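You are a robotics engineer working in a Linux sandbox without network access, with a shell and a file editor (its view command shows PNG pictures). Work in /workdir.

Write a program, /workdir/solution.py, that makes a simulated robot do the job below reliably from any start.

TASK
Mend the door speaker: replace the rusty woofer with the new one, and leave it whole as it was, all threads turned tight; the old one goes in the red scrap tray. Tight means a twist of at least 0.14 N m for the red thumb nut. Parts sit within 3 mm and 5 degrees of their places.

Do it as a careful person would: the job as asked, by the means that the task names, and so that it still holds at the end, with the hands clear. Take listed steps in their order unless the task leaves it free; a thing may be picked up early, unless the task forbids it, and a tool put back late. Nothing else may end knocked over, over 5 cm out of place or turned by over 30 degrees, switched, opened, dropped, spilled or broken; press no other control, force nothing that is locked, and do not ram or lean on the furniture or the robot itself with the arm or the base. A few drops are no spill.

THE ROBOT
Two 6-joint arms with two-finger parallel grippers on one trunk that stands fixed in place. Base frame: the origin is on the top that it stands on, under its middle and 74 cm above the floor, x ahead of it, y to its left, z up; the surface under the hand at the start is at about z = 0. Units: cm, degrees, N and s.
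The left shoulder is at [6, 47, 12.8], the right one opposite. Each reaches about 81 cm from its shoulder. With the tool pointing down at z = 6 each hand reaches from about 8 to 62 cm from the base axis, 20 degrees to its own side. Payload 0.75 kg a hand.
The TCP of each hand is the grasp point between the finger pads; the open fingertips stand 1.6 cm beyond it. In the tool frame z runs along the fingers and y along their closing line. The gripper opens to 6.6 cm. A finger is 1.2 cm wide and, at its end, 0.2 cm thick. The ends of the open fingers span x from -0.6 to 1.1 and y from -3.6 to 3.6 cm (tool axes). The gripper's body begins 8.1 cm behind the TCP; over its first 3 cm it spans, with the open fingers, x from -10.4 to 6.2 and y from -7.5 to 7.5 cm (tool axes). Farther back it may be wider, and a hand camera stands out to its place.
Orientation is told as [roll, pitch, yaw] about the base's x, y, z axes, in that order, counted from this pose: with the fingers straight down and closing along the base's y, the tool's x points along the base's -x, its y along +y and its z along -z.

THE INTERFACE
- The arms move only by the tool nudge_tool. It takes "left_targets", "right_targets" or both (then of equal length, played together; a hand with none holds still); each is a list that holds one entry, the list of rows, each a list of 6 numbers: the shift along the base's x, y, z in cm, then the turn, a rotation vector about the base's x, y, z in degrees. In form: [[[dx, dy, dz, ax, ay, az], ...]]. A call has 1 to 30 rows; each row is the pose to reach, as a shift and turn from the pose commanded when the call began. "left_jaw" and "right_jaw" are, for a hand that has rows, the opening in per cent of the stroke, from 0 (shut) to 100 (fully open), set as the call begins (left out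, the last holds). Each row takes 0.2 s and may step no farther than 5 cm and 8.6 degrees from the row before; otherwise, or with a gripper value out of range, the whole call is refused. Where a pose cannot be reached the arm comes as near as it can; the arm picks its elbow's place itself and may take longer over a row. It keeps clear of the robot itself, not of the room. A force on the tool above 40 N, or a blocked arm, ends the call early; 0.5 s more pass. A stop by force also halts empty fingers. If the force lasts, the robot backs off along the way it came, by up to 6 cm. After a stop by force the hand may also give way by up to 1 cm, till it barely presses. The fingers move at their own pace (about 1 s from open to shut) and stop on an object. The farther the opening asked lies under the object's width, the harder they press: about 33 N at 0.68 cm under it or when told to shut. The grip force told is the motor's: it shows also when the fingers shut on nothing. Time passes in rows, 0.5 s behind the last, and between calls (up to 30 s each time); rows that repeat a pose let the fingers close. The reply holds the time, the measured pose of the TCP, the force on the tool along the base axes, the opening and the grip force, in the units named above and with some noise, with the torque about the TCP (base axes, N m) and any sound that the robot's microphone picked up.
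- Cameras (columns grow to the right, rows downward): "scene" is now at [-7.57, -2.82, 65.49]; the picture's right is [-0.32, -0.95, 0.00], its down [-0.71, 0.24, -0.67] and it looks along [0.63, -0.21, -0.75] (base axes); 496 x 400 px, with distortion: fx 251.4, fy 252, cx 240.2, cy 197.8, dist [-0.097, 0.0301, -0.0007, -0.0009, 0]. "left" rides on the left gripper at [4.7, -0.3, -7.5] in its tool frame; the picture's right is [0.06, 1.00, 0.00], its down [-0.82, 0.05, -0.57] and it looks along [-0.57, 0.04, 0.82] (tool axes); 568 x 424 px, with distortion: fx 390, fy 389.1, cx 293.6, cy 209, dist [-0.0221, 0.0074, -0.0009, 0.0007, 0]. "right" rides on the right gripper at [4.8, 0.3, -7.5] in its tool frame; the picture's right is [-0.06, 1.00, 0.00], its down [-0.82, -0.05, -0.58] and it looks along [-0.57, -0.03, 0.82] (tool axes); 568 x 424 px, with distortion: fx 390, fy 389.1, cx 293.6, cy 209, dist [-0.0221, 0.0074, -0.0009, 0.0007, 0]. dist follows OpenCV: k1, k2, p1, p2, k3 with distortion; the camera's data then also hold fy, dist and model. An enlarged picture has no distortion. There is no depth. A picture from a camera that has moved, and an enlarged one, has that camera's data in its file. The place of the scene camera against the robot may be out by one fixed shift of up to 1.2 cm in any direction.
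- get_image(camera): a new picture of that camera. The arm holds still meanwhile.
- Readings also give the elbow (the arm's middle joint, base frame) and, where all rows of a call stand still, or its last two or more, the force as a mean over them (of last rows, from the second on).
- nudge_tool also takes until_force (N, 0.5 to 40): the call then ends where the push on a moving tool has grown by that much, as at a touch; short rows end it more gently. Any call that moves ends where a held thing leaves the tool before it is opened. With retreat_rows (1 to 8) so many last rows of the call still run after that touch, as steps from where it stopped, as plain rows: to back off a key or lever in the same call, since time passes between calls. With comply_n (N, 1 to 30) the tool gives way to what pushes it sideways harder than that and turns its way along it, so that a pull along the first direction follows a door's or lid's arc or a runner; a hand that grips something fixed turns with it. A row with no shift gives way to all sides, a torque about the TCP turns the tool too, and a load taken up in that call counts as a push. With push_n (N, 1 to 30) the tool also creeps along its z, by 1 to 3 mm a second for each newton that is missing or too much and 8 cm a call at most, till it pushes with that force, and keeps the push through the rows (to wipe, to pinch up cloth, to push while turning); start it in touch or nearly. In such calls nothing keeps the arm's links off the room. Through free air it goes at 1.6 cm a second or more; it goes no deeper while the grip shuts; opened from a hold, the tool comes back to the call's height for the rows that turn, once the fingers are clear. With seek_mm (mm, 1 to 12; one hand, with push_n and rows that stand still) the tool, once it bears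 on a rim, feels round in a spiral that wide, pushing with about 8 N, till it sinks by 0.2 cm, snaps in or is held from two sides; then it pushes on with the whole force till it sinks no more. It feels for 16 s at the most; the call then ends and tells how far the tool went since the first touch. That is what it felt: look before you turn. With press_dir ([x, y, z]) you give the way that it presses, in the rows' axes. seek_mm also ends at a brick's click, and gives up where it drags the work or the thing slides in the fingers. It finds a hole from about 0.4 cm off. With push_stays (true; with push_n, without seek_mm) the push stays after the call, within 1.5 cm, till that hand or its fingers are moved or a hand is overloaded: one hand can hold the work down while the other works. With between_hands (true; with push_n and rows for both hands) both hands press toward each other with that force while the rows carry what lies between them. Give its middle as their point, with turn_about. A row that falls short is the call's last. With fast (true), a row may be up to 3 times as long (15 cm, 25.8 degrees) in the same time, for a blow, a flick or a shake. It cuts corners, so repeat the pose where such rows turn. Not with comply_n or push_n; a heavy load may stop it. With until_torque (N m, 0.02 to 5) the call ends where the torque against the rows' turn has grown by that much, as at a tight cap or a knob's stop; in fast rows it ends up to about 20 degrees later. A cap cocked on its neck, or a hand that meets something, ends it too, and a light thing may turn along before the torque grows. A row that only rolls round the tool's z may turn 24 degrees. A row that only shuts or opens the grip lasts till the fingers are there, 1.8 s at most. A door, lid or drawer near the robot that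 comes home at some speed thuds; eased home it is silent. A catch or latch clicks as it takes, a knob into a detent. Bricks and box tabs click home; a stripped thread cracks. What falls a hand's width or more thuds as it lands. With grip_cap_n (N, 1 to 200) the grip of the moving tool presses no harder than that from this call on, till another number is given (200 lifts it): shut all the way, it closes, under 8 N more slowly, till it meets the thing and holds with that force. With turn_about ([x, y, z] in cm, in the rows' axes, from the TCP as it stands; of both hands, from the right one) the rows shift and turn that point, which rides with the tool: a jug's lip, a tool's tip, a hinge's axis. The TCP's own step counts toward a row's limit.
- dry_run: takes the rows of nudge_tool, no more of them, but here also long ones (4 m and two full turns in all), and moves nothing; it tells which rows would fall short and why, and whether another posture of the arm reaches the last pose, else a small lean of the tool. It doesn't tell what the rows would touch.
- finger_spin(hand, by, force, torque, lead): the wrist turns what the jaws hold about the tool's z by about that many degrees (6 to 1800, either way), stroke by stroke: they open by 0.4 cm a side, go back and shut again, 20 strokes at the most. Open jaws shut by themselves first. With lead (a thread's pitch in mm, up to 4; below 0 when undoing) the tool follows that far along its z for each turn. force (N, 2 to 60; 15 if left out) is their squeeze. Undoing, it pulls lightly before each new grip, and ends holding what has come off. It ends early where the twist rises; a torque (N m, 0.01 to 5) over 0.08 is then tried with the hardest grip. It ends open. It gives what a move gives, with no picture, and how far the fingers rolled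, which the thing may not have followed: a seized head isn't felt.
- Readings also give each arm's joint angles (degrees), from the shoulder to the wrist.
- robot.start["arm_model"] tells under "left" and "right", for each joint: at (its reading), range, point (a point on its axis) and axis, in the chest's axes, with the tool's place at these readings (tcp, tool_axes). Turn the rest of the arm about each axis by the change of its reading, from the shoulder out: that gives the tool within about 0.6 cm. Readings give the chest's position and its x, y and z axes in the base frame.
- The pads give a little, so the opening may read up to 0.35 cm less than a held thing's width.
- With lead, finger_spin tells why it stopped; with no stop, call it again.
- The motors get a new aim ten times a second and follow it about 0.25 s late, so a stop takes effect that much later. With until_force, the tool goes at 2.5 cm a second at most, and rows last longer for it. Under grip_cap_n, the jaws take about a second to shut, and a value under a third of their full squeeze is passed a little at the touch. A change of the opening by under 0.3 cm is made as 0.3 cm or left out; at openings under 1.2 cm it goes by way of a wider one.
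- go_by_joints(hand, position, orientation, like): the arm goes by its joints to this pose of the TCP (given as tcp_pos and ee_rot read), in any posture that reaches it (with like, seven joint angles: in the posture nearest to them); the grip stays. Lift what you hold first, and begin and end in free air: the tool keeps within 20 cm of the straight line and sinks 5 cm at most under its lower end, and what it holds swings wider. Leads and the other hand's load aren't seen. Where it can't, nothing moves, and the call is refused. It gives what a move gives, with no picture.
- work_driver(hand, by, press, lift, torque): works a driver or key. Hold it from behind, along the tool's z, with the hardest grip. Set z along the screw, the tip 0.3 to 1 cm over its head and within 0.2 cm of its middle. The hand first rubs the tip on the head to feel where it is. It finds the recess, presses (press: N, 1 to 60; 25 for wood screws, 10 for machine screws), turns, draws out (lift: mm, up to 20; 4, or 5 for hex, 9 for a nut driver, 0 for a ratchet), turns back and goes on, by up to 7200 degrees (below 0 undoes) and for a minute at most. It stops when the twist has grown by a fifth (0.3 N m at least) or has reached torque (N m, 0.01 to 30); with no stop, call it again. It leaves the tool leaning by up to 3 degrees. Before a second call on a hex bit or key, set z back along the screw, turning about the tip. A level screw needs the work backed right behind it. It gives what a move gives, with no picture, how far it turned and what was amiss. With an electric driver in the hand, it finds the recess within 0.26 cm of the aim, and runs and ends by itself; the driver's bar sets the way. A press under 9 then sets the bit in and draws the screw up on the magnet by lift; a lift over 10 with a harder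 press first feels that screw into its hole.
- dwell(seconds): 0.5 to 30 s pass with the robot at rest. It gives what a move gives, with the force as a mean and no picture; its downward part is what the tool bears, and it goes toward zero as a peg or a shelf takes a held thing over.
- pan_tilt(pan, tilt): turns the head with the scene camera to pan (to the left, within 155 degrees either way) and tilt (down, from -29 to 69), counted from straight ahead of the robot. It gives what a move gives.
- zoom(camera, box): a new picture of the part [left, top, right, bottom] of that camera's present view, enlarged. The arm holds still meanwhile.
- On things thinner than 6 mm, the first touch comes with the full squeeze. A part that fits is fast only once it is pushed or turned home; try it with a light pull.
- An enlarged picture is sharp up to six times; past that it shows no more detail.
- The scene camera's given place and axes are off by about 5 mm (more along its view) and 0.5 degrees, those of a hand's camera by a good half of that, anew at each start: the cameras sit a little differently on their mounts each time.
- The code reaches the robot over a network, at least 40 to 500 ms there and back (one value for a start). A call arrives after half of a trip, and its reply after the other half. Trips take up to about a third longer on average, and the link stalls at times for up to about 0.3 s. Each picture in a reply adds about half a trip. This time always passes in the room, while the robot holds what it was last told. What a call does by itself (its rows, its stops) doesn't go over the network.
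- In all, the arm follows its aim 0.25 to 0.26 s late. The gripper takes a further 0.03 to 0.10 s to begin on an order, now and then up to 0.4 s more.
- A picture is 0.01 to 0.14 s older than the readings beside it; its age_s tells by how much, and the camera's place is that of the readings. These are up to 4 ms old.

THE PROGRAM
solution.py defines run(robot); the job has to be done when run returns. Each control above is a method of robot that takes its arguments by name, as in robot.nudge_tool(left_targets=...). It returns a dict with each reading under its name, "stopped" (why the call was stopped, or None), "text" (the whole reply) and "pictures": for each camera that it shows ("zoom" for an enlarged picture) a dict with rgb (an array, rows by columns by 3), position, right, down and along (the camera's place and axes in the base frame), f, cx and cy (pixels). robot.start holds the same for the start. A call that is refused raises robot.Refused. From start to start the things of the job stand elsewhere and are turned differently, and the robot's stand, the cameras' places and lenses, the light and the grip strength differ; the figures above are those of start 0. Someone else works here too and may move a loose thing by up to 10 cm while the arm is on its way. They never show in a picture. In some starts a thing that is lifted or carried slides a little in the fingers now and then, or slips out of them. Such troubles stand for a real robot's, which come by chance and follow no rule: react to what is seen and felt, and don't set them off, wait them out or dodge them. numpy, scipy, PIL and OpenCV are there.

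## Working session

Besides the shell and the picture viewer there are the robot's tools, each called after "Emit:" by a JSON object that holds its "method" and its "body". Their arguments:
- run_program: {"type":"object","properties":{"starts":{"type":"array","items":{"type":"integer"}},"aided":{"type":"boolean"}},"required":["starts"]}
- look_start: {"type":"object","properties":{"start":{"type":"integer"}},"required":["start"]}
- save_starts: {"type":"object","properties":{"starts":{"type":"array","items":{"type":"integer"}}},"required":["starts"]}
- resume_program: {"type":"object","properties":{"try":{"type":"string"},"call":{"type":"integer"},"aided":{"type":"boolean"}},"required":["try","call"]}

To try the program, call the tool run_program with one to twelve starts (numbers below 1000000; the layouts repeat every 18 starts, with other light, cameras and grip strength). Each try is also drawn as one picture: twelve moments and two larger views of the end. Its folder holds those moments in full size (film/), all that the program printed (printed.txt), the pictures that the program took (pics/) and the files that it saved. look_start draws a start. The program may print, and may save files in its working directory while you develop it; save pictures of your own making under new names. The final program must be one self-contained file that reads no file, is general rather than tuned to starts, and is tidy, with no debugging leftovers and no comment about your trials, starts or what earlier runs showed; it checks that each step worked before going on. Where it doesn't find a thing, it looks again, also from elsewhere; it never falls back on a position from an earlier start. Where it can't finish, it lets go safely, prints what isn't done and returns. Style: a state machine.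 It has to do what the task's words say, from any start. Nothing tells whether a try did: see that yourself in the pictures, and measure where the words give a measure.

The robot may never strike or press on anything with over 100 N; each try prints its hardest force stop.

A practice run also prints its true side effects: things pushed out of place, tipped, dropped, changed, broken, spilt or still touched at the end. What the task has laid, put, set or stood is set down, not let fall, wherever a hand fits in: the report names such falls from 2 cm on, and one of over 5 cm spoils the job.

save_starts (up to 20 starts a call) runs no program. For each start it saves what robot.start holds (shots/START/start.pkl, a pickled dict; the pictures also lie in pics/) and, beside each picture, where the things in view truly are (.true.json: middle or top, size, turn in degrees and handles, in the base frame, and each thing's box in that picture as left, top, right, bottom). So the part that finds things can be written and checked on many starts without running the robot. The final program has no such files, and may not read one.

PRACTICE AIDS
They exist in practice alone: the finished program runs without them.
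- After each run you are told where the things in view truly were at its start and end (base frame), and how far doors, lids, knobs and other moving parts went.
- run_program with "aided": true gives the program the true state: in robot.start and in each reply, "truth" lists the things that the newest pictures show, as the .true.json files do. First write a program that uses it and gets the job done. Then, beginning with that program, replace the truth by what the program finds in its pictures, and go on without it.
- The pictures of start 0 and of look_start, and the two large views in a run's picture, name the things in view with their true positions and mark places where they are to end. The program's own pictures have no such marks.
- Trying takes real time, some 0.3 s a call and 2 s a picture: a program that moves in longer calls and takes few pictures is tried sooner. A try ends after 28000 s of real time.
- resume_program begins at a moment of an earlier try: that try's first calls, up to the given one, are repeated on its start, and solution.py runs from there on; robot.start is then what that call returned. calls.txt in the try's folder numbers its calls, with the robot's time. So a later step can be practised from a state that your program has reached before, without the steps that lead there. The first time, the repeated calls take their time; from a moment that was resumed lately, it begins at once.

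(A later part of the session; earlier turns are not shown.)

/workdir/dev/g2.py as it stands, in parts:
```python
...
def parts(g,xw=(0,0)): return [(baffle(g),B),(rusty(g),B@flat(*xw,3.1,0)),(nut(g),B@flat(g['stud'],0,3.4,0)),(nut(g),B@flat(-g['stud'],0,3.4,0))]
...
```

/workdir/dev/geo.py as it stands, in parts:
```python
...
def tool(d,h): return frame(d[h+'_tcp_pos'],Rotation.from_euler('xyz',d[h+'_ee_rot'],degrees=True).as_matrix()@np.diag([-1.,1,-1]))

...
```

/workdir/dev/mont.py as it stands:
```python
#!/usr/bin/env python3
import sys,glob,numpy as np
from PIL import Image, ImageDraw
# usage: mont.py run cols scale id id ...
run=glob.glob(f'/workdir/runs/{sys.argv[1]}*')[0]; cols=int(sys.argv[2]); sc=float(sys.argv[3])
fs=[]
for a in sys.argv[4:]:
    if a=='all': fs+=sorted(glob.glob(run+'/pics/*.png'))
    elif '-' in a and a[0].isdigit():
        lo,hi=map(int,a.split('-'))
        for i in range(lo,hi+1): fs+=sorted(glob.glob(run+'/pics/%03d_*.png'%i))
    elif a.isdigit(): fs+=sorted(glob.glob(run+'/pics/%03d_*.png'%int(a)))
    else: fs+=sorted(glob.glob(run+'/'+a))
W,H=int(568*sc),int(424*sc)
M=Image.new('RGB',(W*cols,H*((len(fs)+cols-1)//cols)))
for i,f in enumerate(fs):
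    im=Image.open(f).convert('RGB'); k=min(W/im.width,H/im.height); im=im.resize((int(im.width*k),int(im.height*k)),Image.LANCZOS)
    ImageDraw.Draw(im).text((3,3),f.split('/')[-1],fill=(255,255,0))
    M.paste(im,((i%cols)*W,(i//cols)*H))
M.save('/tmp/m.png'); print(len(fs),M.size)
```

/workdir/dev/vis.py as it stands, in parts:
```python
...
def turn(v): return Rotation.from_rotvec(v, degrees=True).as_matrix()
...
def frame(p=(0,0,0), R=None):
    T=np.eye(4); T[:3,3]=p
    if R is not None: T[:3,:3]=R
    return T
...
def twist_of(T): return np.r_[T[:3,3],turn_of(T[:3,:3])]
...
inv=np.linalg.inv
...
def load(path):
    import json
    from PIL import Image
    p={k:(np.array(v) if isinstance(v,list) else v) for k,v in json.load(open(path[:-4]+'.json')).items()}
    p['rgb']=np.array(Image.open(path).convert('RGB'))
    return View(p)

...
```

View /tmp/m.png

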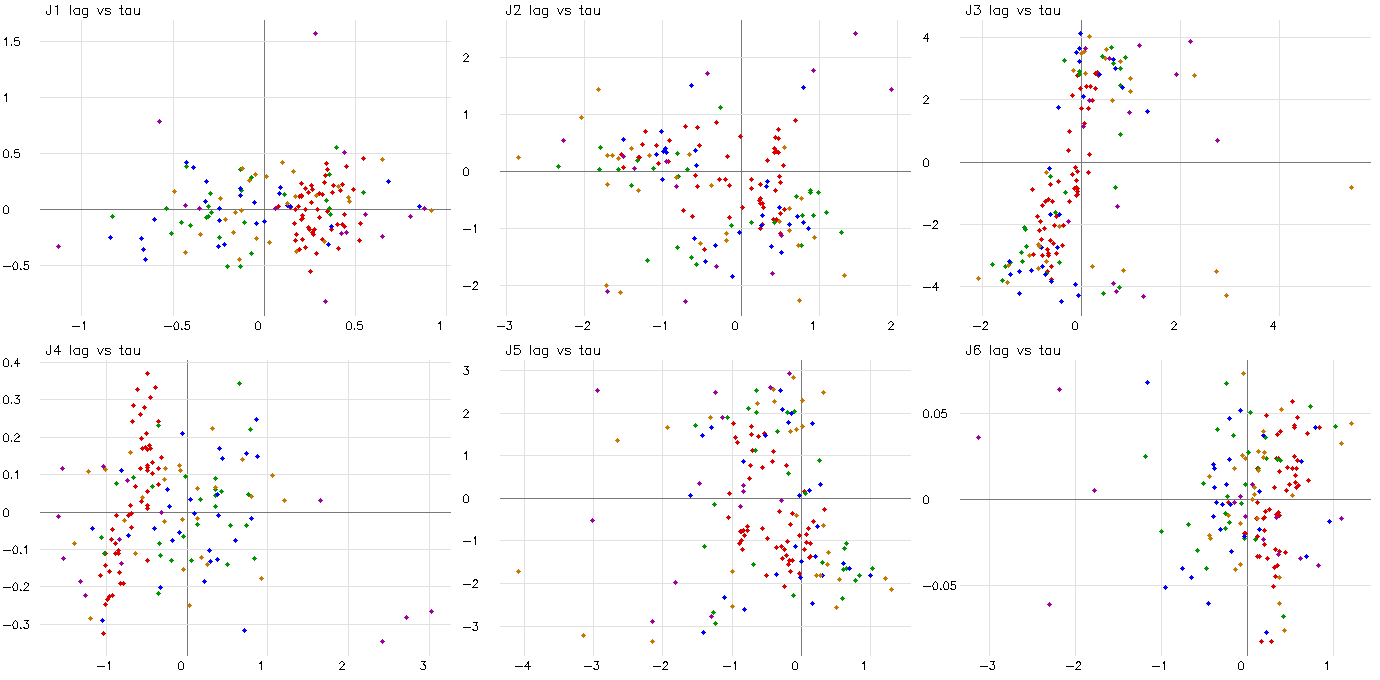

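```bash
cd /workdir; cat > /tmp/a.py <<'E'
import sys,pickle; sys.path.insert(0,'/workdir/dev')
from geo import *
np.set_printoptions(precision=2,suppress=True,linewidth=170)
st=pickle.load(open('shots/0/start.pkl','rb'))
print(st.keys())
for h in('right','left'):
  for k,v in st['arm_model'][h].items(): print(h,k,v)
print(pickle.load(open('/tmp/fing.pkl','rb')))
def chain(m,q):
    T=frame((0,0,12.8))
    for j in (0,1,3,4,5,6):
        a=np.array(m['axis'][j]); p=np.array(m['point'][j])
        R=turn(a*(q[j]-m['at'][j])); T=T@frame(p-R@p,R)
    return T@frame(m['tcp'],np.array(m['tool_axes']).T)
for s in (0,7):
  st=pickle.load(open(f'runs/009_start{s}/start.pkl','rb')); log=pickle.load(open(f'runs/009_start{s}/log.pkl','rb'))
  for h in('right','left'):
    E=np.array([twist_of(inv(chain(st['arm_model'][h],l[4][h+'_joint angles']))@tool(l[4],h)) for l in log]); print(s,h,E.mean(0),E.std(0),abs(E).max(0))
print(json.dumps(json.load(open('shots/0/pics/000_scene.true.json')))[:3000]) if (json:=__import__('json')) else 0
E
python3 /tmp/a.py; cat runs/010_start0/q.txt | head -64; df -h /workdir | tail -1
```

```text
dict_keys(['stopped', 'text', 'time_s', 'left_tcp_pos', 'left_ee_rot', 'left_wrist_force', 'left_wrist_torque', 'left_grip_width', 'left_finger_force', 'left_joint angles', 'left_elbow', 'right_tcp_pos', 'right_ee_rot', 'right_wrist_force', 'right_wrist_torque', 'right_grip_width', 'right_finger_force', 'right_joint angles', 'right_elbow', 'chest position', 'chest axes', 'head pan, tilt', 'pictures', 'arm_model'])
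right at [35.96, -10.72, 0.0, 76.33, -0.07, 114.85, 35.77]
right range [[-175.0, 175.0], [-104.0, 70.0], [0.0, 0.0], [2.0, 178.0], [-175.0, 175.0], [-105.0, 126.0], [-175.0, 175.0]]
right point [[6.0, -47.0, -4.8], [6.0, -47.0, 0.0], [6.0, -47.0, 0.0], [6.22, -46.84, 30.59], [20.96, -36.15, 38.85], [28.33, -30.8, 42.98], [28.27, -30.86, 32.51]]
right axis [[0.0, 0.0, 1.0], [-0.5872, 0.8095, 0.0], [0.0, 0.0, 0.0], [-0.5872, 0.8095, 0.0], [0.7372, 0.5347, 0.4131], [-0.5868, 0.8098, -0.0011], [-0.0058, -0.0055, -1.0]]
right slides [False, False, False, False, False, False, False]
right tcp [28.22, -30.91, 23.01]
right tool_axes [[-1.0, -0.0019, 0.005], [-0.0019, 1.0, -0.0055], [-0.005, -0.0055, -1.0]]
left at [-0.11, -3.87, 0.01, 99.14, 0.07, 85.4, -0.24]
left range [[-175.0, 175.0], [-104.0, 70.0], [0.0, 0.0], [2.0, 178.0], [-175.0, 175.0], [-105.0, 126.0], [-175.0, 175.0]]
left point [[6.0, 47.0, -4.8], [6.0, 47.0, 0.0], [6.0, 47.0, 0.0], [9.92, 47.01, 30.34], [29.83, 47.05, 28.5], [39.79, 47.06, 27.58], [39.67, 47.05, 17.11]]
left axis [[0.0, 0.0, -1.0], [-0.0019, 1.0, 0.0], [0.0, 0.0, 0.0], [-0.0019, 1.0, 0.0], [-0.9958, -0.0019, 0.0919], [-0.002, 1.0, -0.0011], [0.0118, 0.0012, 0.9999]]
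left slides [False, False, False, False, False, False, False]
left tcp [39.56, 47.04, 7.61]
left tool_axes [[-0.9999, 0.0014, 0.011], [0.0014, 1.0, -0.0012], [-0.011, -0.0012, -0.9999]]
({'slab0': 1.5, 'lipx': 17.43, 'lipy': 13.18, 'lipw': 0.25, 'liph': 0.65, 'R': 5.9, 'Ri': 5.0, 'fl': 0.3, 'magR': 2.75, 'mag0': 3.25, 'mag1': 4.7, 'capR': 2.58, 'cap1': 4.8, 'headR': 1.08, 'head0': 1.46, 'head1': 2.45, 'shankR': 0.6, 'boreR': 0.26, 'stud': 6.8, 'earR': 0.95, 'holeR': 0.35, 'labR': 1.8, 'cx': 18.1, 'cy': 13.9, 'ch': 5.9, 'hx': 6.0, 'hy': 1.5, 'hh': 7.5, 't0': np.float64(-0.11627668116717674), 't1': np.float64(0.8827186898854908), 'tt': np.float64(0.16682697721211567), 'tz': 1.6, 'b0': np.float64(-1.532887785523929), 'b1': np.float64(1.6765681478538867), 'bt': np.float64(1.9316449336409194), 'bi': np.float64(0.38585368830682554), 'gi': np.float64(-0.0005860001908035511)}, array([[-0.02,  0.18, -0.25, -0.13, -0.11,  0.18],
       [-0.09, -0.26,  0.17,  0.26,  0.33, -0.29],
       [-0.1 ,  0.08, -0.65,  0.08, -0.19, -0.13],
       [ 0.17,  0.18,  0.08, -0.25,  0.15, -0.02],
       [-0.39,  0.15,  0.63,  0.09, -0.22,  0.21],
       [-0.01, -0.13, -0.01, -0.12,  0.17,  0.06]]))
0 right [ 0.    0.    0.01  0.01 -0.01 -0.  ] [0.02 0.02 0.03 0.06 0.05 0.05] [0.05 0.04 0.07 0.14 0.12 0.11]
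0 left [-0.   -0.    0.01  0.   -0.    0.  ] [0.02 0.02 0.03 0.04 0.06 0.07] [0.04 0.05 0.07 0.1  0.16 0.12]
7 right [ 0.01  0.   -0.    0.01 -0.   -0.03] [0.02 0.02 0.02 0.04 0.05 0.05] [0.06 0.05 0.05 0.1  0.15 0.11]
7 left [ 0.01  0.    0.01 -0.    0.03  0.02] [0.02 0.02 0.02 0.05 0.06 0.05] [0.05 0.05 0.04 0.1  0.11 0.12]
{"time_s": 0.0, "things": [{"name": "new woofer", "centre": [35.9, 11.7, 3.6], "size": [15.5, 11.8, 4.8], "yaw": -9.0, "tilt": 0, "foot_top_z": [1.2, 6.0], "handles": [[35.9, 11.7, 5.1]], "box": [129, 224, 170, 270]}, {"name": "grey splash cover", "centre": [33.8, -14.8, 8.1], "size": [18.1, 13.9, 7.5], "yaw": -90.0, "tilt": 0, "foot_top_z": [4.3, 11.8], "handles": [[33.8, -14.8, 11.0]], "box": [201, 186, 277, 250]}, {"name": "scrap", "top": [37.8, -39.1, 1.6], "size": [18.4, 18.4], "yaw": -90.0}, {"name": "green work shorts", "centre": [33.2, 33.1, 3.4], "corners": [[22.7, 38.6, 0.1], [25.8, 23.8, 3.4], [48.1, 29.3, 0.2], [45.6, 41.2, 0.3]], "top_z": 11.5, "own_corners": [[32.2, 28.5, 0.1], [45.1, 29.4, 0.1], [45.0, 39.8, 0.5], [30.2, 42.4, 0.2]], "lies_open": 0.18, "neck": [40.8, 35.1, 0.1], "box": [33, 229, 115, 322]}, {"name": "red scrap tray", "centre": [37.8, -39.1, 2.6], "size": [19.0, 19.0, 2.8], "yaw": -90.0, "tilt": 0, "foot_top_z": [1.2, 4.0], "box": [267, 170, 343, 227]}, {"name": "speaker baffle", "centre": [33.8, -14.8, 3.5], "size": [21.0, 16.0, 4.5], "yaw": -90.0, "tilt": 0, "foot_top_z": [1.2, 5.7], "box": [197, 209, 280, 260]}, {"name": "green work board", "centre": [35.8, -14.8, 0.6], "size": [70.0, 28.0, 1.2], "yaw": -90.0, "tilt": 0, "foot_top_z": [0.0, 1.2], "box": [121, 181, 356, 301]}]}
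step 0.15 0.3 [-0.03  0.11 -0.02  0.5  -0.02  0.04] [ 0.17 -0.34  1.28  0.01  0.94  0.01]
step 0.3 0.6 [ 0.19  0.29 -0.05  0.57  0.04  0.15] [-0.17  0.32  2.03 -0.18  1.2  -0.04]
step 0.45 0.9 [0.21 0.47 0.02 1.07 0.13 0.55] [-0.28  0.81  3.36 -0.27  1.78 -0.01]
step 0.6 1.2 [ 0.49  0.54 -0.06  1.14  0.22  0.73] [-0.04  0.18  1.21 -0.1   0.54 -0.04]
step 0.75 1.5 [ 0.63  0.73 -0.29  1.44  0.95  1.26] [-0.04  0.81  3.79 -0.13  2.09 -0.02]
step 0.9 1.8 [ 0.64  0.84 -0.37  1.87  1.2   1.34] [-0.06  0.72  3.01 -0.16  1.57 -0.01]
step 1.05 2.1 [ 0.83  0.99 -0.52  2.3   1.48  1.7 ] [ 0.21  1.06  3.55  0.06  1.76 -0.  ]
step 1.2 2.4 [ 1.05  1.08 -0.55  2.37  1.48  1.92] [-0.35  0.65  2.49 -0.3   1.37 -0.02]
dwell 1.2 2.4 [ 1.06  1.09 -0.57  2.37  1.48  1.93] [-0.22 -0.13  1.38 -0.18  1.05 -0.02]
dwell 1.2 2.4 [ 1.03  1.16 -0.63  2.45  1.55  1.9 ] [-0.42  0.08  1.25 -0.29  0.85 -0.01]
step 1.05 2.1 [ 1.01  1.16 -0.63  2.45  1.55  1.88] [ 0.26 -0.22  1.26  0.09  1.02  0.03]
step 0.9 1.8 [ 0.95  1.21 -0.68  2.16  1.55  1.94] [-0.15  0.11  2.68  0.    1.82  0.03]
step 0.75 1.5 [ 0.76  1.19 -0.62  1.79  1.03  1.27] [ 0.22 -0.6  -0.39  0.17  0.3   0.  ]
step 0.6 1.2 [ 0.52  1.19 -0.64  1.72  0.99  0.93] [0.17 0.22 1.09 0.11 0.7  0.03]
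step 0.45 0.9 [ 0.37  1.2  -0.4   1.36  0.54  0.8 ] [ 0.27 -0.82 -2.14  0.21 -0.88  0.  ]
step 0.3 0.6 [ 0.32  1.26 -0.47  0.93  0.55  0.38] [ 0.15 -0.42 -1.25  0.18 -0.47  0.04]
step 0.15 0.3 [ 0.13  1.12 -0.24  0.78 -0.11  0.28] [ 0.29 -0.71 -2.34  0.23 -1.12  0.03]
step -0.0 -0.0 [-0.04  1.12 -0.08  0.36 -0.26  0.14] [-0.   -0.74 -1.72  0.11 -0.74  0.02]
step -0.15 -0.3 [-0.29  1.18 -0.07  0.14 -0.4  -0.5 ] [ 0.25 -0.49 -1.7   0.22 -0.77  0.04]
step -0.3 -0.6 [-0.55  1.15  0.02 -0.   -0.74 -0.65] [ 0.1  -0.08 -1.94  0.16 -1.13  0.08]
step -0.45 -0.9 [-0.52  1.17  0.09 -0.65 -1.04 -1.09] [-0.2  -0.6  -2.82  0.   -1.5   0.05]
step -0.6 -1.2 [-0.62  1.1   0.28 -0.72 -1.09 -1.29] [-0.09 -0.15 -2.8   0.06 -1.76  0.02]
dwell -0.6 -1.2 [-0.7   1.08  0.4  -0.65 -1.12 -1.28] [ 0.11 -0.15 -2.39  0.13 -1.44  0.01]
dwell -0.6 -1.2 [-0.71  1.04  0.47 -0.65 -1.15 -1.29] [ 0.33 -0.38 -2.38  0.24 -1.31  0.01]
step -0.45 -0.9 [-0.66  1.02  0.49 -0.72 -1.22 -1.33] [-0.27 -0.35 -2.71 -0.08 -1.53 -0.02]
step -0.3 -0.6 [-0.52  1.02  0.49 -0.58 -1.23 -1.2 ] [ 0.12 -0.13 -0.97 -0.02 -0.77 -0.04]
step -0.15 -0.3 [-0.5   0.98  0.58 -0.08 -1.19 -0.9 ] [ 0.12  0.67  0.63 -0.02 -0.16 -0.01]
step -0.0 -0.0 [-0.31  1.01  0.44  0.21 -0.67 -0.73] [-0.17  0.75  1.74 -0.24  0.61 -0.04]
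step 0.15 0.3 [-0.11  1.02  0.26  0.43 -0.15 -0.13] [-0.39  1.31  2.91 -0.32  1.17 -0.04]
step 0.3 0.6 [ 0.07  0.98  0.23  0.43 -0.09  0.15] [-0.18  0.12  0.7  -0.14  0.37 -0.01]
step 0.45 0.9 [0.3  1.01 0.19 0.79 0.12 0.66] [-0.44  0.76  2.11 -0.33  0.88 -0.02]
step 0.6 1.2 [0.41 1.   0.18 1.22 0.29 0.75] [-0.18  0.59  1.73 -0.16  0.71 -0.  ]
step 0.75 1.5 [0.6  1.04 0.11 1.58 0.38 1.31] [-0.33  0.28  0.89 -0.25  0.27 -0.  ]
step 0.9 1.8 [ 0.82  1.06 -0.07  1.66  0.89  1.54] [-0.28  0.88  2.97 -0.24  1.42 -0.01]
dwell 0.9 1.8 [ 0.86  1.1  -0.19  1.8   0.97  1.57] [-0.28  0.47  2.2  -0.21  1.22  0.04]
dwell 0.9 1.8 [ 0.84  1.09 -0.22  1.87  0.94  1.54] [ 0.11  0.44  1.9  -0.03  1.05  0.01]
big -0.9 -1.8 [-0.91  1.01  0.56 -1.29 -1.99 -1.96] [ 0.17 -0.17 -2.72  0.15 -1.69  0.01]
dwell -0.9 -1.8 [-0.99  0.98  0.62 -1.22 -2.08 -2.15] [ 0.45  0.03 -2.29  0.32 -1.45  0.  ]
big 0.9 1.8 [ 0.83  1.05 -0.25  1.87  1.15  1.53] [-0.17  0.89  3.02 -0.18  1.49 -0.03]
dwell 0.9 1.8 [ 0.88  1.09 -0.39  1.87  1.25  1.68] [-0.03  0.96  2.96 -0.1   1.38 -0.04]
big 0.0 0.0 [ 0.11  1.   -0.25  0.43  0.24 -0.  ] [-0.03  0.06  0.35  0.04  0.45  0.03]
dwell 0.0 0.0 [-0.06  0.98 -0.28  0.35  0.22 -0.17] [ 0.17  0.28 -0.25  0.16 -0.13  0.08]
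big 0.9 1.8 [ 0.64  1.06 -0.35  1.66  1.17  1.46] [ 0.06  0.58  2.8  -0.06  1.48  0.04]
dwell 0.9 1.8 [ 0.74  1.07 -0.42  1.66  1.23  1.56] [-0.07  0.53  2.52 -0.11  1.36 -0.03]
big 0.45 0.9 [ 0.47  1.06 -0.41  1.29  0.9   0.81] [-0.02 -0.27  0.4   0.07  0.67  0.02]
dwell 0.45 0.9 [ 0.43  1.08 -0.45  1.29  0.9   0.77] [0.03 0.14 0.86 0.11 0.76 0.03]
big 0.9 1.8 [ 0.54  1.09 -0.49  1.8   1.28  1.35] [-0.55  0.53  2.61 -0.36  1.42 -0.02]
dwell 0.9 1.8 [ 0.56  1.09 -0.51  1.8   1.3   1.37] [ 0.2   0.21  2.05 -0.    1.15 -0.05]
/dev/vda        252G  1.5G   80G   2% /
```

```bash
cd /workdir; ls runs/008_start0/pics runs/007_start0/pics; python3 dev/mont.py 008 3 0.85 all
```

```text
runs/007_start0/pics:
058_scene.json
058_scene.png
059_zoom.json
059_zoom.png
060_scene.json
060_scene.png
061_zoom.json
061_zoom.png
064_right.json
064_right.png
068_right.json
068_right.png
071_right.json
071_right.png
075_right.json
075_right.png

runs/008_start0/pics:
083_right.json
083_right.png
084_scene.json
084_scene.png
085_zoom.json
085_zoom.png
086_zoom.json
086_zoom.png
4 (1446, 720)
```

View /tmp/m.png

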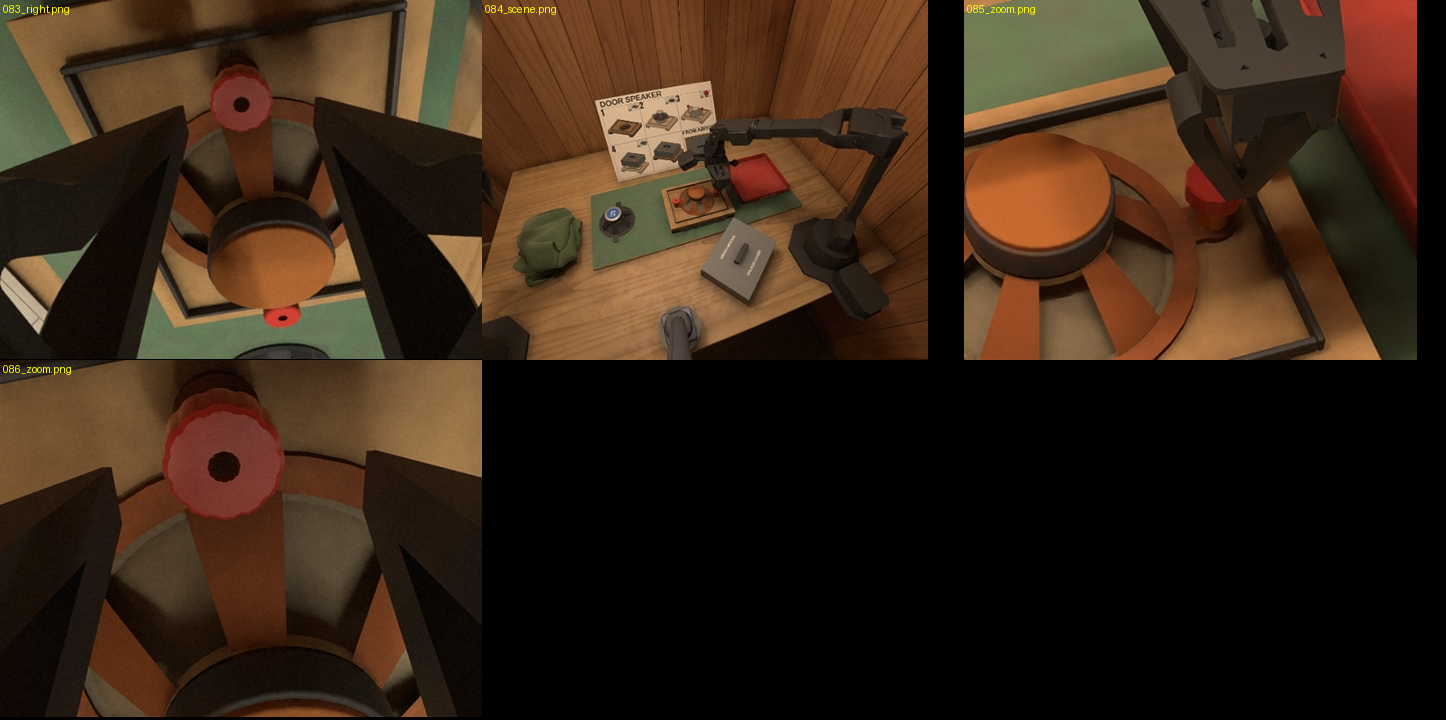

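```bash
cd /workdir; mkdir -p src; cat > src/a_geometry.py <<'E'
"""Mend the door speaker.

Cover off, thumb nuts off, rusty woofer into the tray, new woofer onto the studs,
nuts on and tight, cover back on.  The parts are found by laying edge models over the
pictures; one Kalman filter holds their poses together with the errors of the cameras
and of the arms' joints.  Lengths are in cm, angles in degrees.
"""
from collections import Counter, namedtuple

import cv2
import numpy as np
from numpy.linalg import inv, norm, solve
from scipy.spatial.transform import Rotation


# ---------------------------------------------------------------- poses

def turn(vector):
    return cv2.Rodrigues(np.radians(np.array(vector, float)))[0]


def turn_of(R):
    return Rotation.from_matrix(R).as_rotvec(degrees=True)


def frame(position=(0, 0, 0), R=np.eye(3)):
    T = np.eye(4)
    T[:3, :3], T[:3, 3] = R, position
    return T


def flat(x, y, z, yaw=0):
    return frame((x, y, z), turn((0, 0, yaw)))


def yaw_of(T):
    return np.degrees(np.arctan2(T[1, 0], T[0, 0]))


def tilt_of(T):
    return np.degrees(np.arccos(np.clip(T[2, 2], -1, 1)))


def raised(T, height):
    return flat(0, 0, height) @ T


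def twist(change):
    return frame(change[:3], turn(change[3:]))


def gap(goal, T):
    """Shift and turn from T to goal, along the axes that both are given in."""
    return np.r_[goal[:3, 3] - T[:3, 3], turn_of(goal[:3, :3] @ T[:3, :3].T)]


def put(T, points):
    return np.asarray(points) @ T[:3, :3].T + T[:3, 3]


def unit(v):
    return v / np.maximum(norm(v, axis=-1, keepdims=True), 1e-9)


def adjoint(T):
    """Carries a small shift and turn from the frame T into the frame that T is given in."""
    R = T[:3, :3]
    return np.block([[R, np.radians(np.cross(T[:3, 3], R.T).T)], [0 * R, R]])


DOWN = frame(R=np.diag([-1.0, 1.0, -1.0]))
E
cat > src/b_shapes.py <<'E'


# ---------------------------------------------------------------- shapes

def box(length, width, x=0, y=0):
    return np.array([[1, -1], [1, 1], [-1, 1], [-1, -1]]) * (length / 2, width / 2) + (x, y)


def disc(radius, x=0, y=0, n=40):
    t = np.arange(n) * 2 * np.pi / n
    return np.c_[np.cos(t), np.sin(t)] * radius * (1 + (np.pi / n) ** 2 / 3) + (x, y)


# How the tone changes on crossing an edge outwards: weights on the steps in
# brightness and in redness, and on their sizes where the sign is unknown.
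PLAIN = (0, 0, 0, 0)
DARK = (1.3, 0, 0, 0)
SHADE = (-2, 0, 0, 0)
WOOD = (-0.7, -1.7, 0, 0)
RED = (0, -2, 0, 0)
RUBBER = (0.7, 1.8, 0, 0)
GREY = (0, 0, 0.5, 3.5)
COOL = (0, 2.2, 0, 0)
STEEL = (0.7, 0, 0, 2)
RUST = (1, -1.5, 0, 0)


class Solid:
    """A convex prism or frustum, with sample points along the edges that can be seen."""

    def __init__(self, low, z0, z1, outline=PLAIN, crease=PLAIN, high=None, spacing=0.3):
        A = np.c_[low, np.full(len(low), z0)]
        B = np.c_[low if high is None else high, np.full(len(low), z1)]
        side, up = unit(np.cross(np.roll(A, -1, 0) - A, B - A)), np.array([0, 0, 1.0])
        self.corners = np.vstack([A, B])
        self.normals = np.vstack([side, up, -up])
        self.levels = np.r_[(side * A).sum(1), z1, -z0]
        rows = []
        for i in range(len(A) if any(outline + crease) else 0):
            j = (i + 1) % len(A)
            for a, b, one, other, inner in ((B[i], B[j], up, side[i], crease),
                                            (A[i], A[j], -up, side[i], PLAIN),
                                            (A[i], B[i], side[i - 1], side[i], PLAIN)):
                n = round(norm(b - a) / spacing + 0.3)
                rows += [np.r_[a + (k + 0.5) / n * (b - a), unit(b - a), one, other, outline, inner]
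                         for k in range(n)]
        self.samples = np.array(rows).reshape(-1, 20)

    def hides(self, eye, points):
        rate = (points - eye) @ self.normals.T
        t = (self.levels - 0.03 - self.normals @ eye) / np.where(rate == 0, 1e-9, rate)
        return np.where(rate < 0, t, 0).max(1).clip(0) < np.where(rate >= 0, t, 1).min(1).clip(None, 1)


BOTH = (1, -1)
STUD = 6.8                # from the baffle's middle
BAFFLE_TOP = 3.1
FLANGE = 0.3
BOARD_TOP = 1.2
FINGERTIP = 1.6           # beyond the TCP


def woofer(rim, cap):
    return [Solid(disc(5.9, n=72), 0, FLANGE, rim),
            Solid(disc(5.0, n=20), FLANGE, 2.95, high=disc(2.2, n=20)),
            Solid(disc(2.75), 3.25, 4.7), cap]


def finger(k):
    blade = Solid(box(3.21, 1.546, 0.072, k * 1.159), -2.4, FINGERTIP, DARK,
                  high=box(1.0, 0.167, 0.383, k * 0.083), spacing=0.1)
    x, z = blade.samples[:, 0], blade.samples[:, 2]
    blade.samples = blade.samples[(z > -1) | ((x < 0) & (z > -2.39))]
    return [blade]


def finger_hull(k):
    return [Solid(box(4.4, 2.9, 0.5, k * 1.3), -2.4, 1.75, high=box(1.5, 0.5, 0.5, k * 0.1)),
            Solid(box(5.6, 6, 0.15, k * 2.9), -8, -1.7)]


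NUT = [Solid(disc(1.08, n=32), 1.46, 2.45, RED, SHADE, spacing=0.2),
       Solid(disc(0.6, n=16), 0, 1.46),
       Solid(disc(0.26, n=12), 2.449, 2.451, DARK, spacing=0.15)]
SHAPES = {
    'board': [Solid(box(70, 28), BOARD_TOP - 0.02, BOARD_TOP, COOL, spacing=0.6)],
    'tray': [Solid(box(19, 19), 0, 2.8, RED)],
    'baffle': [Solid(box(21, 16), 1.5, BAFFLE_TOP, WOOD, SHADE)]
              + [Solid(box(2.4, 16, k * 9.3), 0, 1.5) for k in BOTH]
              + [Solid(box(17.43, 0.25, 0, k * 6.465), BAFFLE_TOP, 3.75, RUBBER) for k in BOTH]
              + [Solid(box(0.25, 13.18, k * 8.59), BAFFLE_TOP, 3.75, RUBBER) for k in BOTH],
    'cover': [Solid(box(18.1, 13.9), 0, 5.9, GREY, SHADE), Solid(box(6, 1.5), 5.9, 7.5, DARK)],
    'rusty woofer': woofer(RUST, Solid(disc(2.58), 4.78, 4.8, WOOD)),
    'new woofer': woofer(STEEL, Solid(disc(1.8), 4.78, 4.8, COOL))
                  + [Solid(disc(0.95, k * STUD, n=24), 0, FLANGE, STEEL) for k in BOTH]
                  + [Solid(box(1.4, 1.2, k * 6.1), -0.05, FLANGE + 0.05) for k in BOTH],
    'right nut': NUT,
    'left nut': NUT,
}
FINGERS = {k: finger(k) for k in BOTH}
FINGER_HULLS = {k: finger_hull(k) for k in BOTH}
WRIST_HULL = [Solid(box(12, 15), -24, -8.1)]
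E
cat > src/c_vision.py <<'E'


# ---------------------------------------------------------------- pictures

def tone(rgb):
    level = np.log(rgb + 8.0)
    return np.stack([level.mean(-1), level[..., 0] - level[..., 1]], -1)


def likeness(change, step):
    """How well a change of tone across an edge matches the expected one; 1 is a clear edge."""
    return (np.concatenate([change, np.abs(change)], -1) * step).sum(-1).clip(0, 1)


def hidden(parts, points):
    out = np.zeros(len(points), bool)
    for shape, T in parts:
        back = inv(T)
        local = put(back, points)
        for solid in shape:
            out |= solid.hides(back[:3, 3], local)
    return out


Fit = namedtuple('Fit', 'change weight pull hits seen share')


class View:
    """One picture. Parts are given to it as (shape, pose in the camera)."""

    def __init__(self, camera, picture):
        self.camera = camera
        self.rgb = picture['rgb'].astype(np.float32)
        self.soft = cv2.GaussianBlur(self.rgb, (0, 0), 0.7)
        self.size = np.array(self.rgb.shape[1::-1])
        axes = np.c_[picture['right'], picture['down'], picture['along']]
        self.told = frame(picture['position'], Rotation.from_matrix(axes).as_matrix())
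        self.focal = np.array([picture['f'], picture.get('fy', picture['f'])])
        self.centre = np.array([picture['cx'], picture['cy']])
        self.distortion = picture.get('dist', np.zeros(5))

    def pixel(self, points):
        depth = np.maximum(points[..., 2], 0.1)
        x, y = points[..., 0] / depth, points[..., 1] / depth
        k1, k2, p1, p2, _ = self.distortion
        r = np.minimum(x * x + y * y, 2.5)
        gain = 1 + k1 * r + k2 * r * r
        return self.centre + self.focal * np.stack([x * gain + 2 * p1 * x * y + p2 * (r + 2 * x * x),
                                                    y * gain + p1 * (r + 2 * y * y) + 2 * p2 * x * y], -1)

    def shows(self, points):
        uv = self.pixel(points)
        return (points[..., 2] > 2) & (uv > 3).all(-1) & (uv < self.size - 4).all(-1)

    @staticmethod
    def sample(image, uv):
        uv = uv.astype(np.float32)
        return cv2.remap(image, uv[..., 0], uv[..., 1], cv2.INTER_LINEAR, borderMode=cv2.BORDER_REPLICATE)

    def edges(self, parts, others):
        """Visible edge points of the parts, their outward normals in the picture, and their steps."""
        rows = []
        for shape, T in parts:
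            S = np.vstack([solid.samples for solid in shape])
            axes = (S[:, 3:12].reshape(-1, 3) @ T[:3, :3].T).reshape(-1, 9)
            rows.append(np.c_[put(T, S[:, :3]), axes, S[:, 12:]])
        points, along, one, other, outer, inner = np.split(np.vstack(rows), [3, 6, 9, 12, 16], 1)
        sight = unit(points)
        a, b = (one * sight).sum(1, keepdims=True), (other * sight).sum(1, keepdims=True)
        outline = (a < 0) != (b < 0)
        step = outer * outline + inner * ((a < -0.08) & (b < -0.08))
        out = np.cross(sight, along)
        out *= np.sign((out * (other + one * outline)).sum(1, keepdims=True))
        keep = np.flatnonzero(step.any(1) & self.shows(points))
        keep = keep[~hidden(parts + others, points[keep])]
        points, uv = points[keep], self.pixel(points[keep])
        normal = unit(self.pixel(points + 0.01 * along[keep]) - uv)[:, ::-1] * (1, -1)
        normal *= np.sign((normal * (self.pixel(points + 0.01 * out[keep]) - uv)).sum(1, keepdims=True))
        return points, normal, step[keep]

    def seek(self, points, normal, step, reach):
        """The likeliest edges along each normal: their offsets in pixels, and how good they are."""
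        offsets = np.arange(-int(reach) - 3, int(reach) + 4.0)
        line = self.pixel(points)[:, None] + offsets[:, None] * normal[:, None]
        aside = 1.2 * normal[:, None, ::-1] * (1, -1)
        line = sum(self.sample(self.soft, line + k * aside) for k in (-1, 0, 1)) / 3
        tones = tone(line)
        good = likeness(tones[:, 5:-1] - tones[:, 1:-5], step[:, None])
        slope = norm(line[:, 3:-1] - line[:, 1:-3], axis=2)
        a, b, c = slope[:, :-2], slope[:, 1:-1], slope[:, 2:]
        good *= (b >= a) & (b > c) & (good > 0.25)
        peak = offsets[3:-3] + np.clip(0.5 * (a - c) / np.minimum(a - 2 * b + c, -1e-6), -0.5, 0.5)
        best = np.argsort(-good * np.exp(-0.3 * (peak / reach) ** 2), axis=1)[:, :4]
        return np.take_along_axis(peak, best, 1), np.take_along_axis(good, best, 1)

    def fit(self, parts, others, cov):
        """The change of the first part's pose, with prior cov, that lays all parts on their edges."""
        lead, prior = parts[0][1], inv(cov + 1e-6 * np.eye(6))
        change, reach, last = np.zeros(6), None, 0
        while last < 2:
            pose = lead @ twist(change)
            points, normal, step = self.edges([(s, pose @ inv(lead) @ T) for s, T in parts], others)
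            if len(points) < 12:
                return Fit(change, np.zeros((6, 6)), np.zeros(6), 0, len(points), 0)
            local, uv = put(inv(pose), points), self.pixel(points)
            J = np.stack([((self.pixel(put(pose @ twist(e), local)) - uv) * normal).sum(1)
                          for e in 1e-3 * np.eye(6)], 1) / 1e-3
            reach = np.clip(reach / 2.4 if reach else 3 * np.sqrt((J @ cov * J).sum(1).mean()), 3, 70)
            last += reach == 3
            offsets, good = self.seek(points, normal, step, reach)
            more = hunt(J, offsets, good, change, prior, reach) if reach > 5 else np.zeros(6)
            for scale in (2.5, 1.8, 1.3, 1.0, 0.8, 0.7):
                miss = (J @ more)[:, None] - offsets
                trust = 0.3 * good / (1 + (miss / scale) ** 2) ** 2
                miss, trust = miss[np.arange(len(J)), trust.argmax(1)], trust.max(1)
                weight = J.T @ (J * trust[:, None])
                pull = weight @ (change + more) - J.T @ (trust * miss)
                more = solve(weight + prior, pull) - change
            change = change + more
        hits = int(((np.abs(miss) < 1.2) & (trust > 0)).sum())
        return Fit(change, weight, pull, hits, len(J), hits / len(J))

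    def sweep(self, parts, others, shifts, spacing):
        """How much of the parts' outline shows, blurred, under each of the shifts."""
        points, normal, step = (a[::len(a) // 90 + 1] for a in self.edges(parts, []))
        if len(points) < 12:
            return np.zeros(len(shifts))
        blur = max(0.8, 0.35 * spacing * self.focal[0] / points[:, 2].mean())
        tones = tone(cv2.GaussianBlur(self.rgb, (0, 0), blur))
        moved = points + shifts[:, None]
        uv = self.pixel(moved)
        change = self.sample(tones, uv + 1.8 * blur * normal) - self.sample(tones, uv - 1.8 * blur * normal)
        shown = self.shows(moved)
        return (likeness(change, step) * shown).sum(1) / np.maximum(shown.sum(1), 0.7 * len(points))


def hunt(J, offsets, good, change, prior, reach):
    """Random search, narrowing by steps, for the further change that lays most points on an edge."""
    rng = np.random.default_rng(0)
    some = rng.permutation(len(J))[:250]
    J, offsets, good = (a[some].astype(np.float32) for a in (J, offsets, good))
    cov, centre = inv(prior + J.T @ J / len(J) / (reach / 2) ** 2), np.zeros(6)
    for width in np.geomspace(max(2, reach / 6), 1.3, 12, dtype=np.float32):
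        tries = centre + rng.standard_normal((300, 6)) @ np.linalg.cholesky(cov).T
        tries[0] = centre
        miss = (tries.astype(np.float32) @ J.T)[:, None] - offsets.T
        score = (good.T / (1 + (miss / width) ** 2)).max(1).mean(1)
        score -= 0.002 * ((tries + change) @ prior * (tries + change)).sum(1)
        top = tries[np.argsort(-score)[:25]]
        cov, centre = 0.3 * cov + 0.7 * (top - centre).T @ (top - centre) / 25, top[:12].mean(0)
    return centre
E
python3 - <<'E'
import json
for s in range(18):
    t=json.load(open(f'/workdir/shots/{s}/pics/000_scene.true.json'))['things']
    print(s,[(a['name'][-6:],a['centre'][:2],a.get('yaw'),a.get('foot_top_z',[0])[0]) for a in t if a['name'] in('new woofer','speaker baffle','red scrap tray','green work board')])
E
```

```text
0 [('woofer', [35.9, 11.7], -9.0, 1.2), ('p tray', [37.8, -39.1], -90.0, 1.2), ('baffle', [33.8, -14.8], -90.0, 1.2), (' board', [35.8, -14.8], -90.0, 0.0)]
1 [('woofer', [32.2, 9.3], -44.0, 1.2), ('baffle', [28.8, -14.8], -90.0, 1.2), (' board', [30.8, -14.8], -90.0, 0.0), ('p tray', [32.8, -39.1], -90.0, 1.2)]
2 [('woofer', [37.7, 5.8], 78.0, 1.2), ('baffle', [33.8, -14.8], -90.0, 1.2), ('p tray', [37.8, -39.1], -90.0, 1.2), (' board', [35.8, -14.8], -90.0, 0.0)]
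3 [('woofer', [33.6, 11.7], -26.0, 1.2), ('p tray', [37.8, -39.1], -90.0, 1.2), ('baffle', [33.8, -14.8], -90.0, 1.2), (' board', [35.8, -14.8], -90.0, 0.0)]
4 [('woofer', [29.3, 11.8], 80.0, 1.2), ('baffle', [28.8, -14.8], -90.0, 1.2), (' board', [30.8, -14.8], -90.0, 0.0), ('p tray', [32.8, -39.1], -90.0, 1.2)]
5 [('woofer', [28.2, 11.7], 76.0, 1.2), ('p tray', [32.8, -39.1], -90.0, 1.2), ('baffle', [28.8, -14.8], -90.0, 1.2), (' board', [30.8, -14.8], -90.0, 0.0)]
6 [('woofer', [37.5, 7.2], 41.0, 1.2), ('p tray', [37.8, -39.1], -90.0, 1.2), ('baffle', [33.8, -14.8], -90.0, 1.2), (' board', [35.8, -14.8], -90.0, 0.0)]
7 [('woofer', [36.5, 17.8], 114.0, 1.2), ('baffle', [33.8, -9.8], -90.0, 1.2), (' board', [35.8, -9.8], -90.0, 0.0), ('p tray', [37.8, -34.1], -90.0, 1.2)]
8 [('woofer', [31.6, 10.1], 19.0, 1.2), ('baffle', [33.8, -9.8], -90.0, 1.2), ('p tray', [37.8, -34.1], -90.0, 1.2), (' board', [35.8, -9.8], -90.0, 0.0)]
9 [('woofer', [38.4, 10.8], 36.0, 1.2), ('baffle', [33.8, -14.8], -90.0, 1.2), (' board', [35.8, -14.8], -90.0, 0.0), ('p tray', [37.8, -39.1], -90.0, 1.2)]
10 [('woofer', [39.4, 12.3], 81.0, 1.2), ('p tray', [37.8, -39.1], -90.0, 1.2), ('baffle', [33.8, -14.8], -90.0, 1.2), (' board', [35.8, -14.8], -90.0, 0.0)]
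11 [('woofer', [35.4, 10.4], -63.0, 1.2), ('baffle', [33.8, -14.8], -90.0, 1.2), (' board', [35.8, -14.8], -90.0, 0.0), ('p tray', [37.8, -39.1], -90.0, 1.2)]
12 [('woofer', [33.4, 6.0], 26.0, 1.2), ('p tray', [32.8, -39.1], -90.0, 1.2), ('baffle', [28.8, -14.8], -90.0, 1.2), (' board', [30.8, -14.8], -90.0, 0.0)]
13 [('woofer', [37.7, 13.9], -150.0, 1.2), ('baffle', [33.8, -9.8], -90.0, 1.2), (' board', [35.8, -9.8], -90.0, 0.0), ('p tray', [37.8, -34.1], -90.0, 1.2)]
14 [('woofer', [36.2, 12.5], -171.0, 1.2), ('p tray', [32.8, -39.1], -90.0, 1.2), ('baffle', [28.8, -14.8], -90.0, 1.2), (' board', [30.8, -14.8], -90.0, 0.0)]
15 [('woofer', [35.6, 6.3], -150.0, 1.2), ('p tray', [32.8, -39.1], -90.0, 1.2), ('baffle', [28.8, -14.8], -90.0, 1.2), (' board', [30.8, -14.8], -90.0, 0.0)]
16 [('woofer', [31.3, 8.3], -56.0, 1.2), ('p tray', [37.8, -39.1], -90.0, 1.2), ('baffle', [33.8, -14.8], -90.0, 1.2), (' board', [35.8, -14.8], -90.0, 0.0)]
17 [('woofer', [37.2, 8.1], 116.0, 1.2), ('p tray', [32.8, -39.1], -90.0, 1.2), ('baffle', [28.8, -14.8], -90.0, 1.2), (' board', [30.8, -14.8], -90.0, 0.0)]
```

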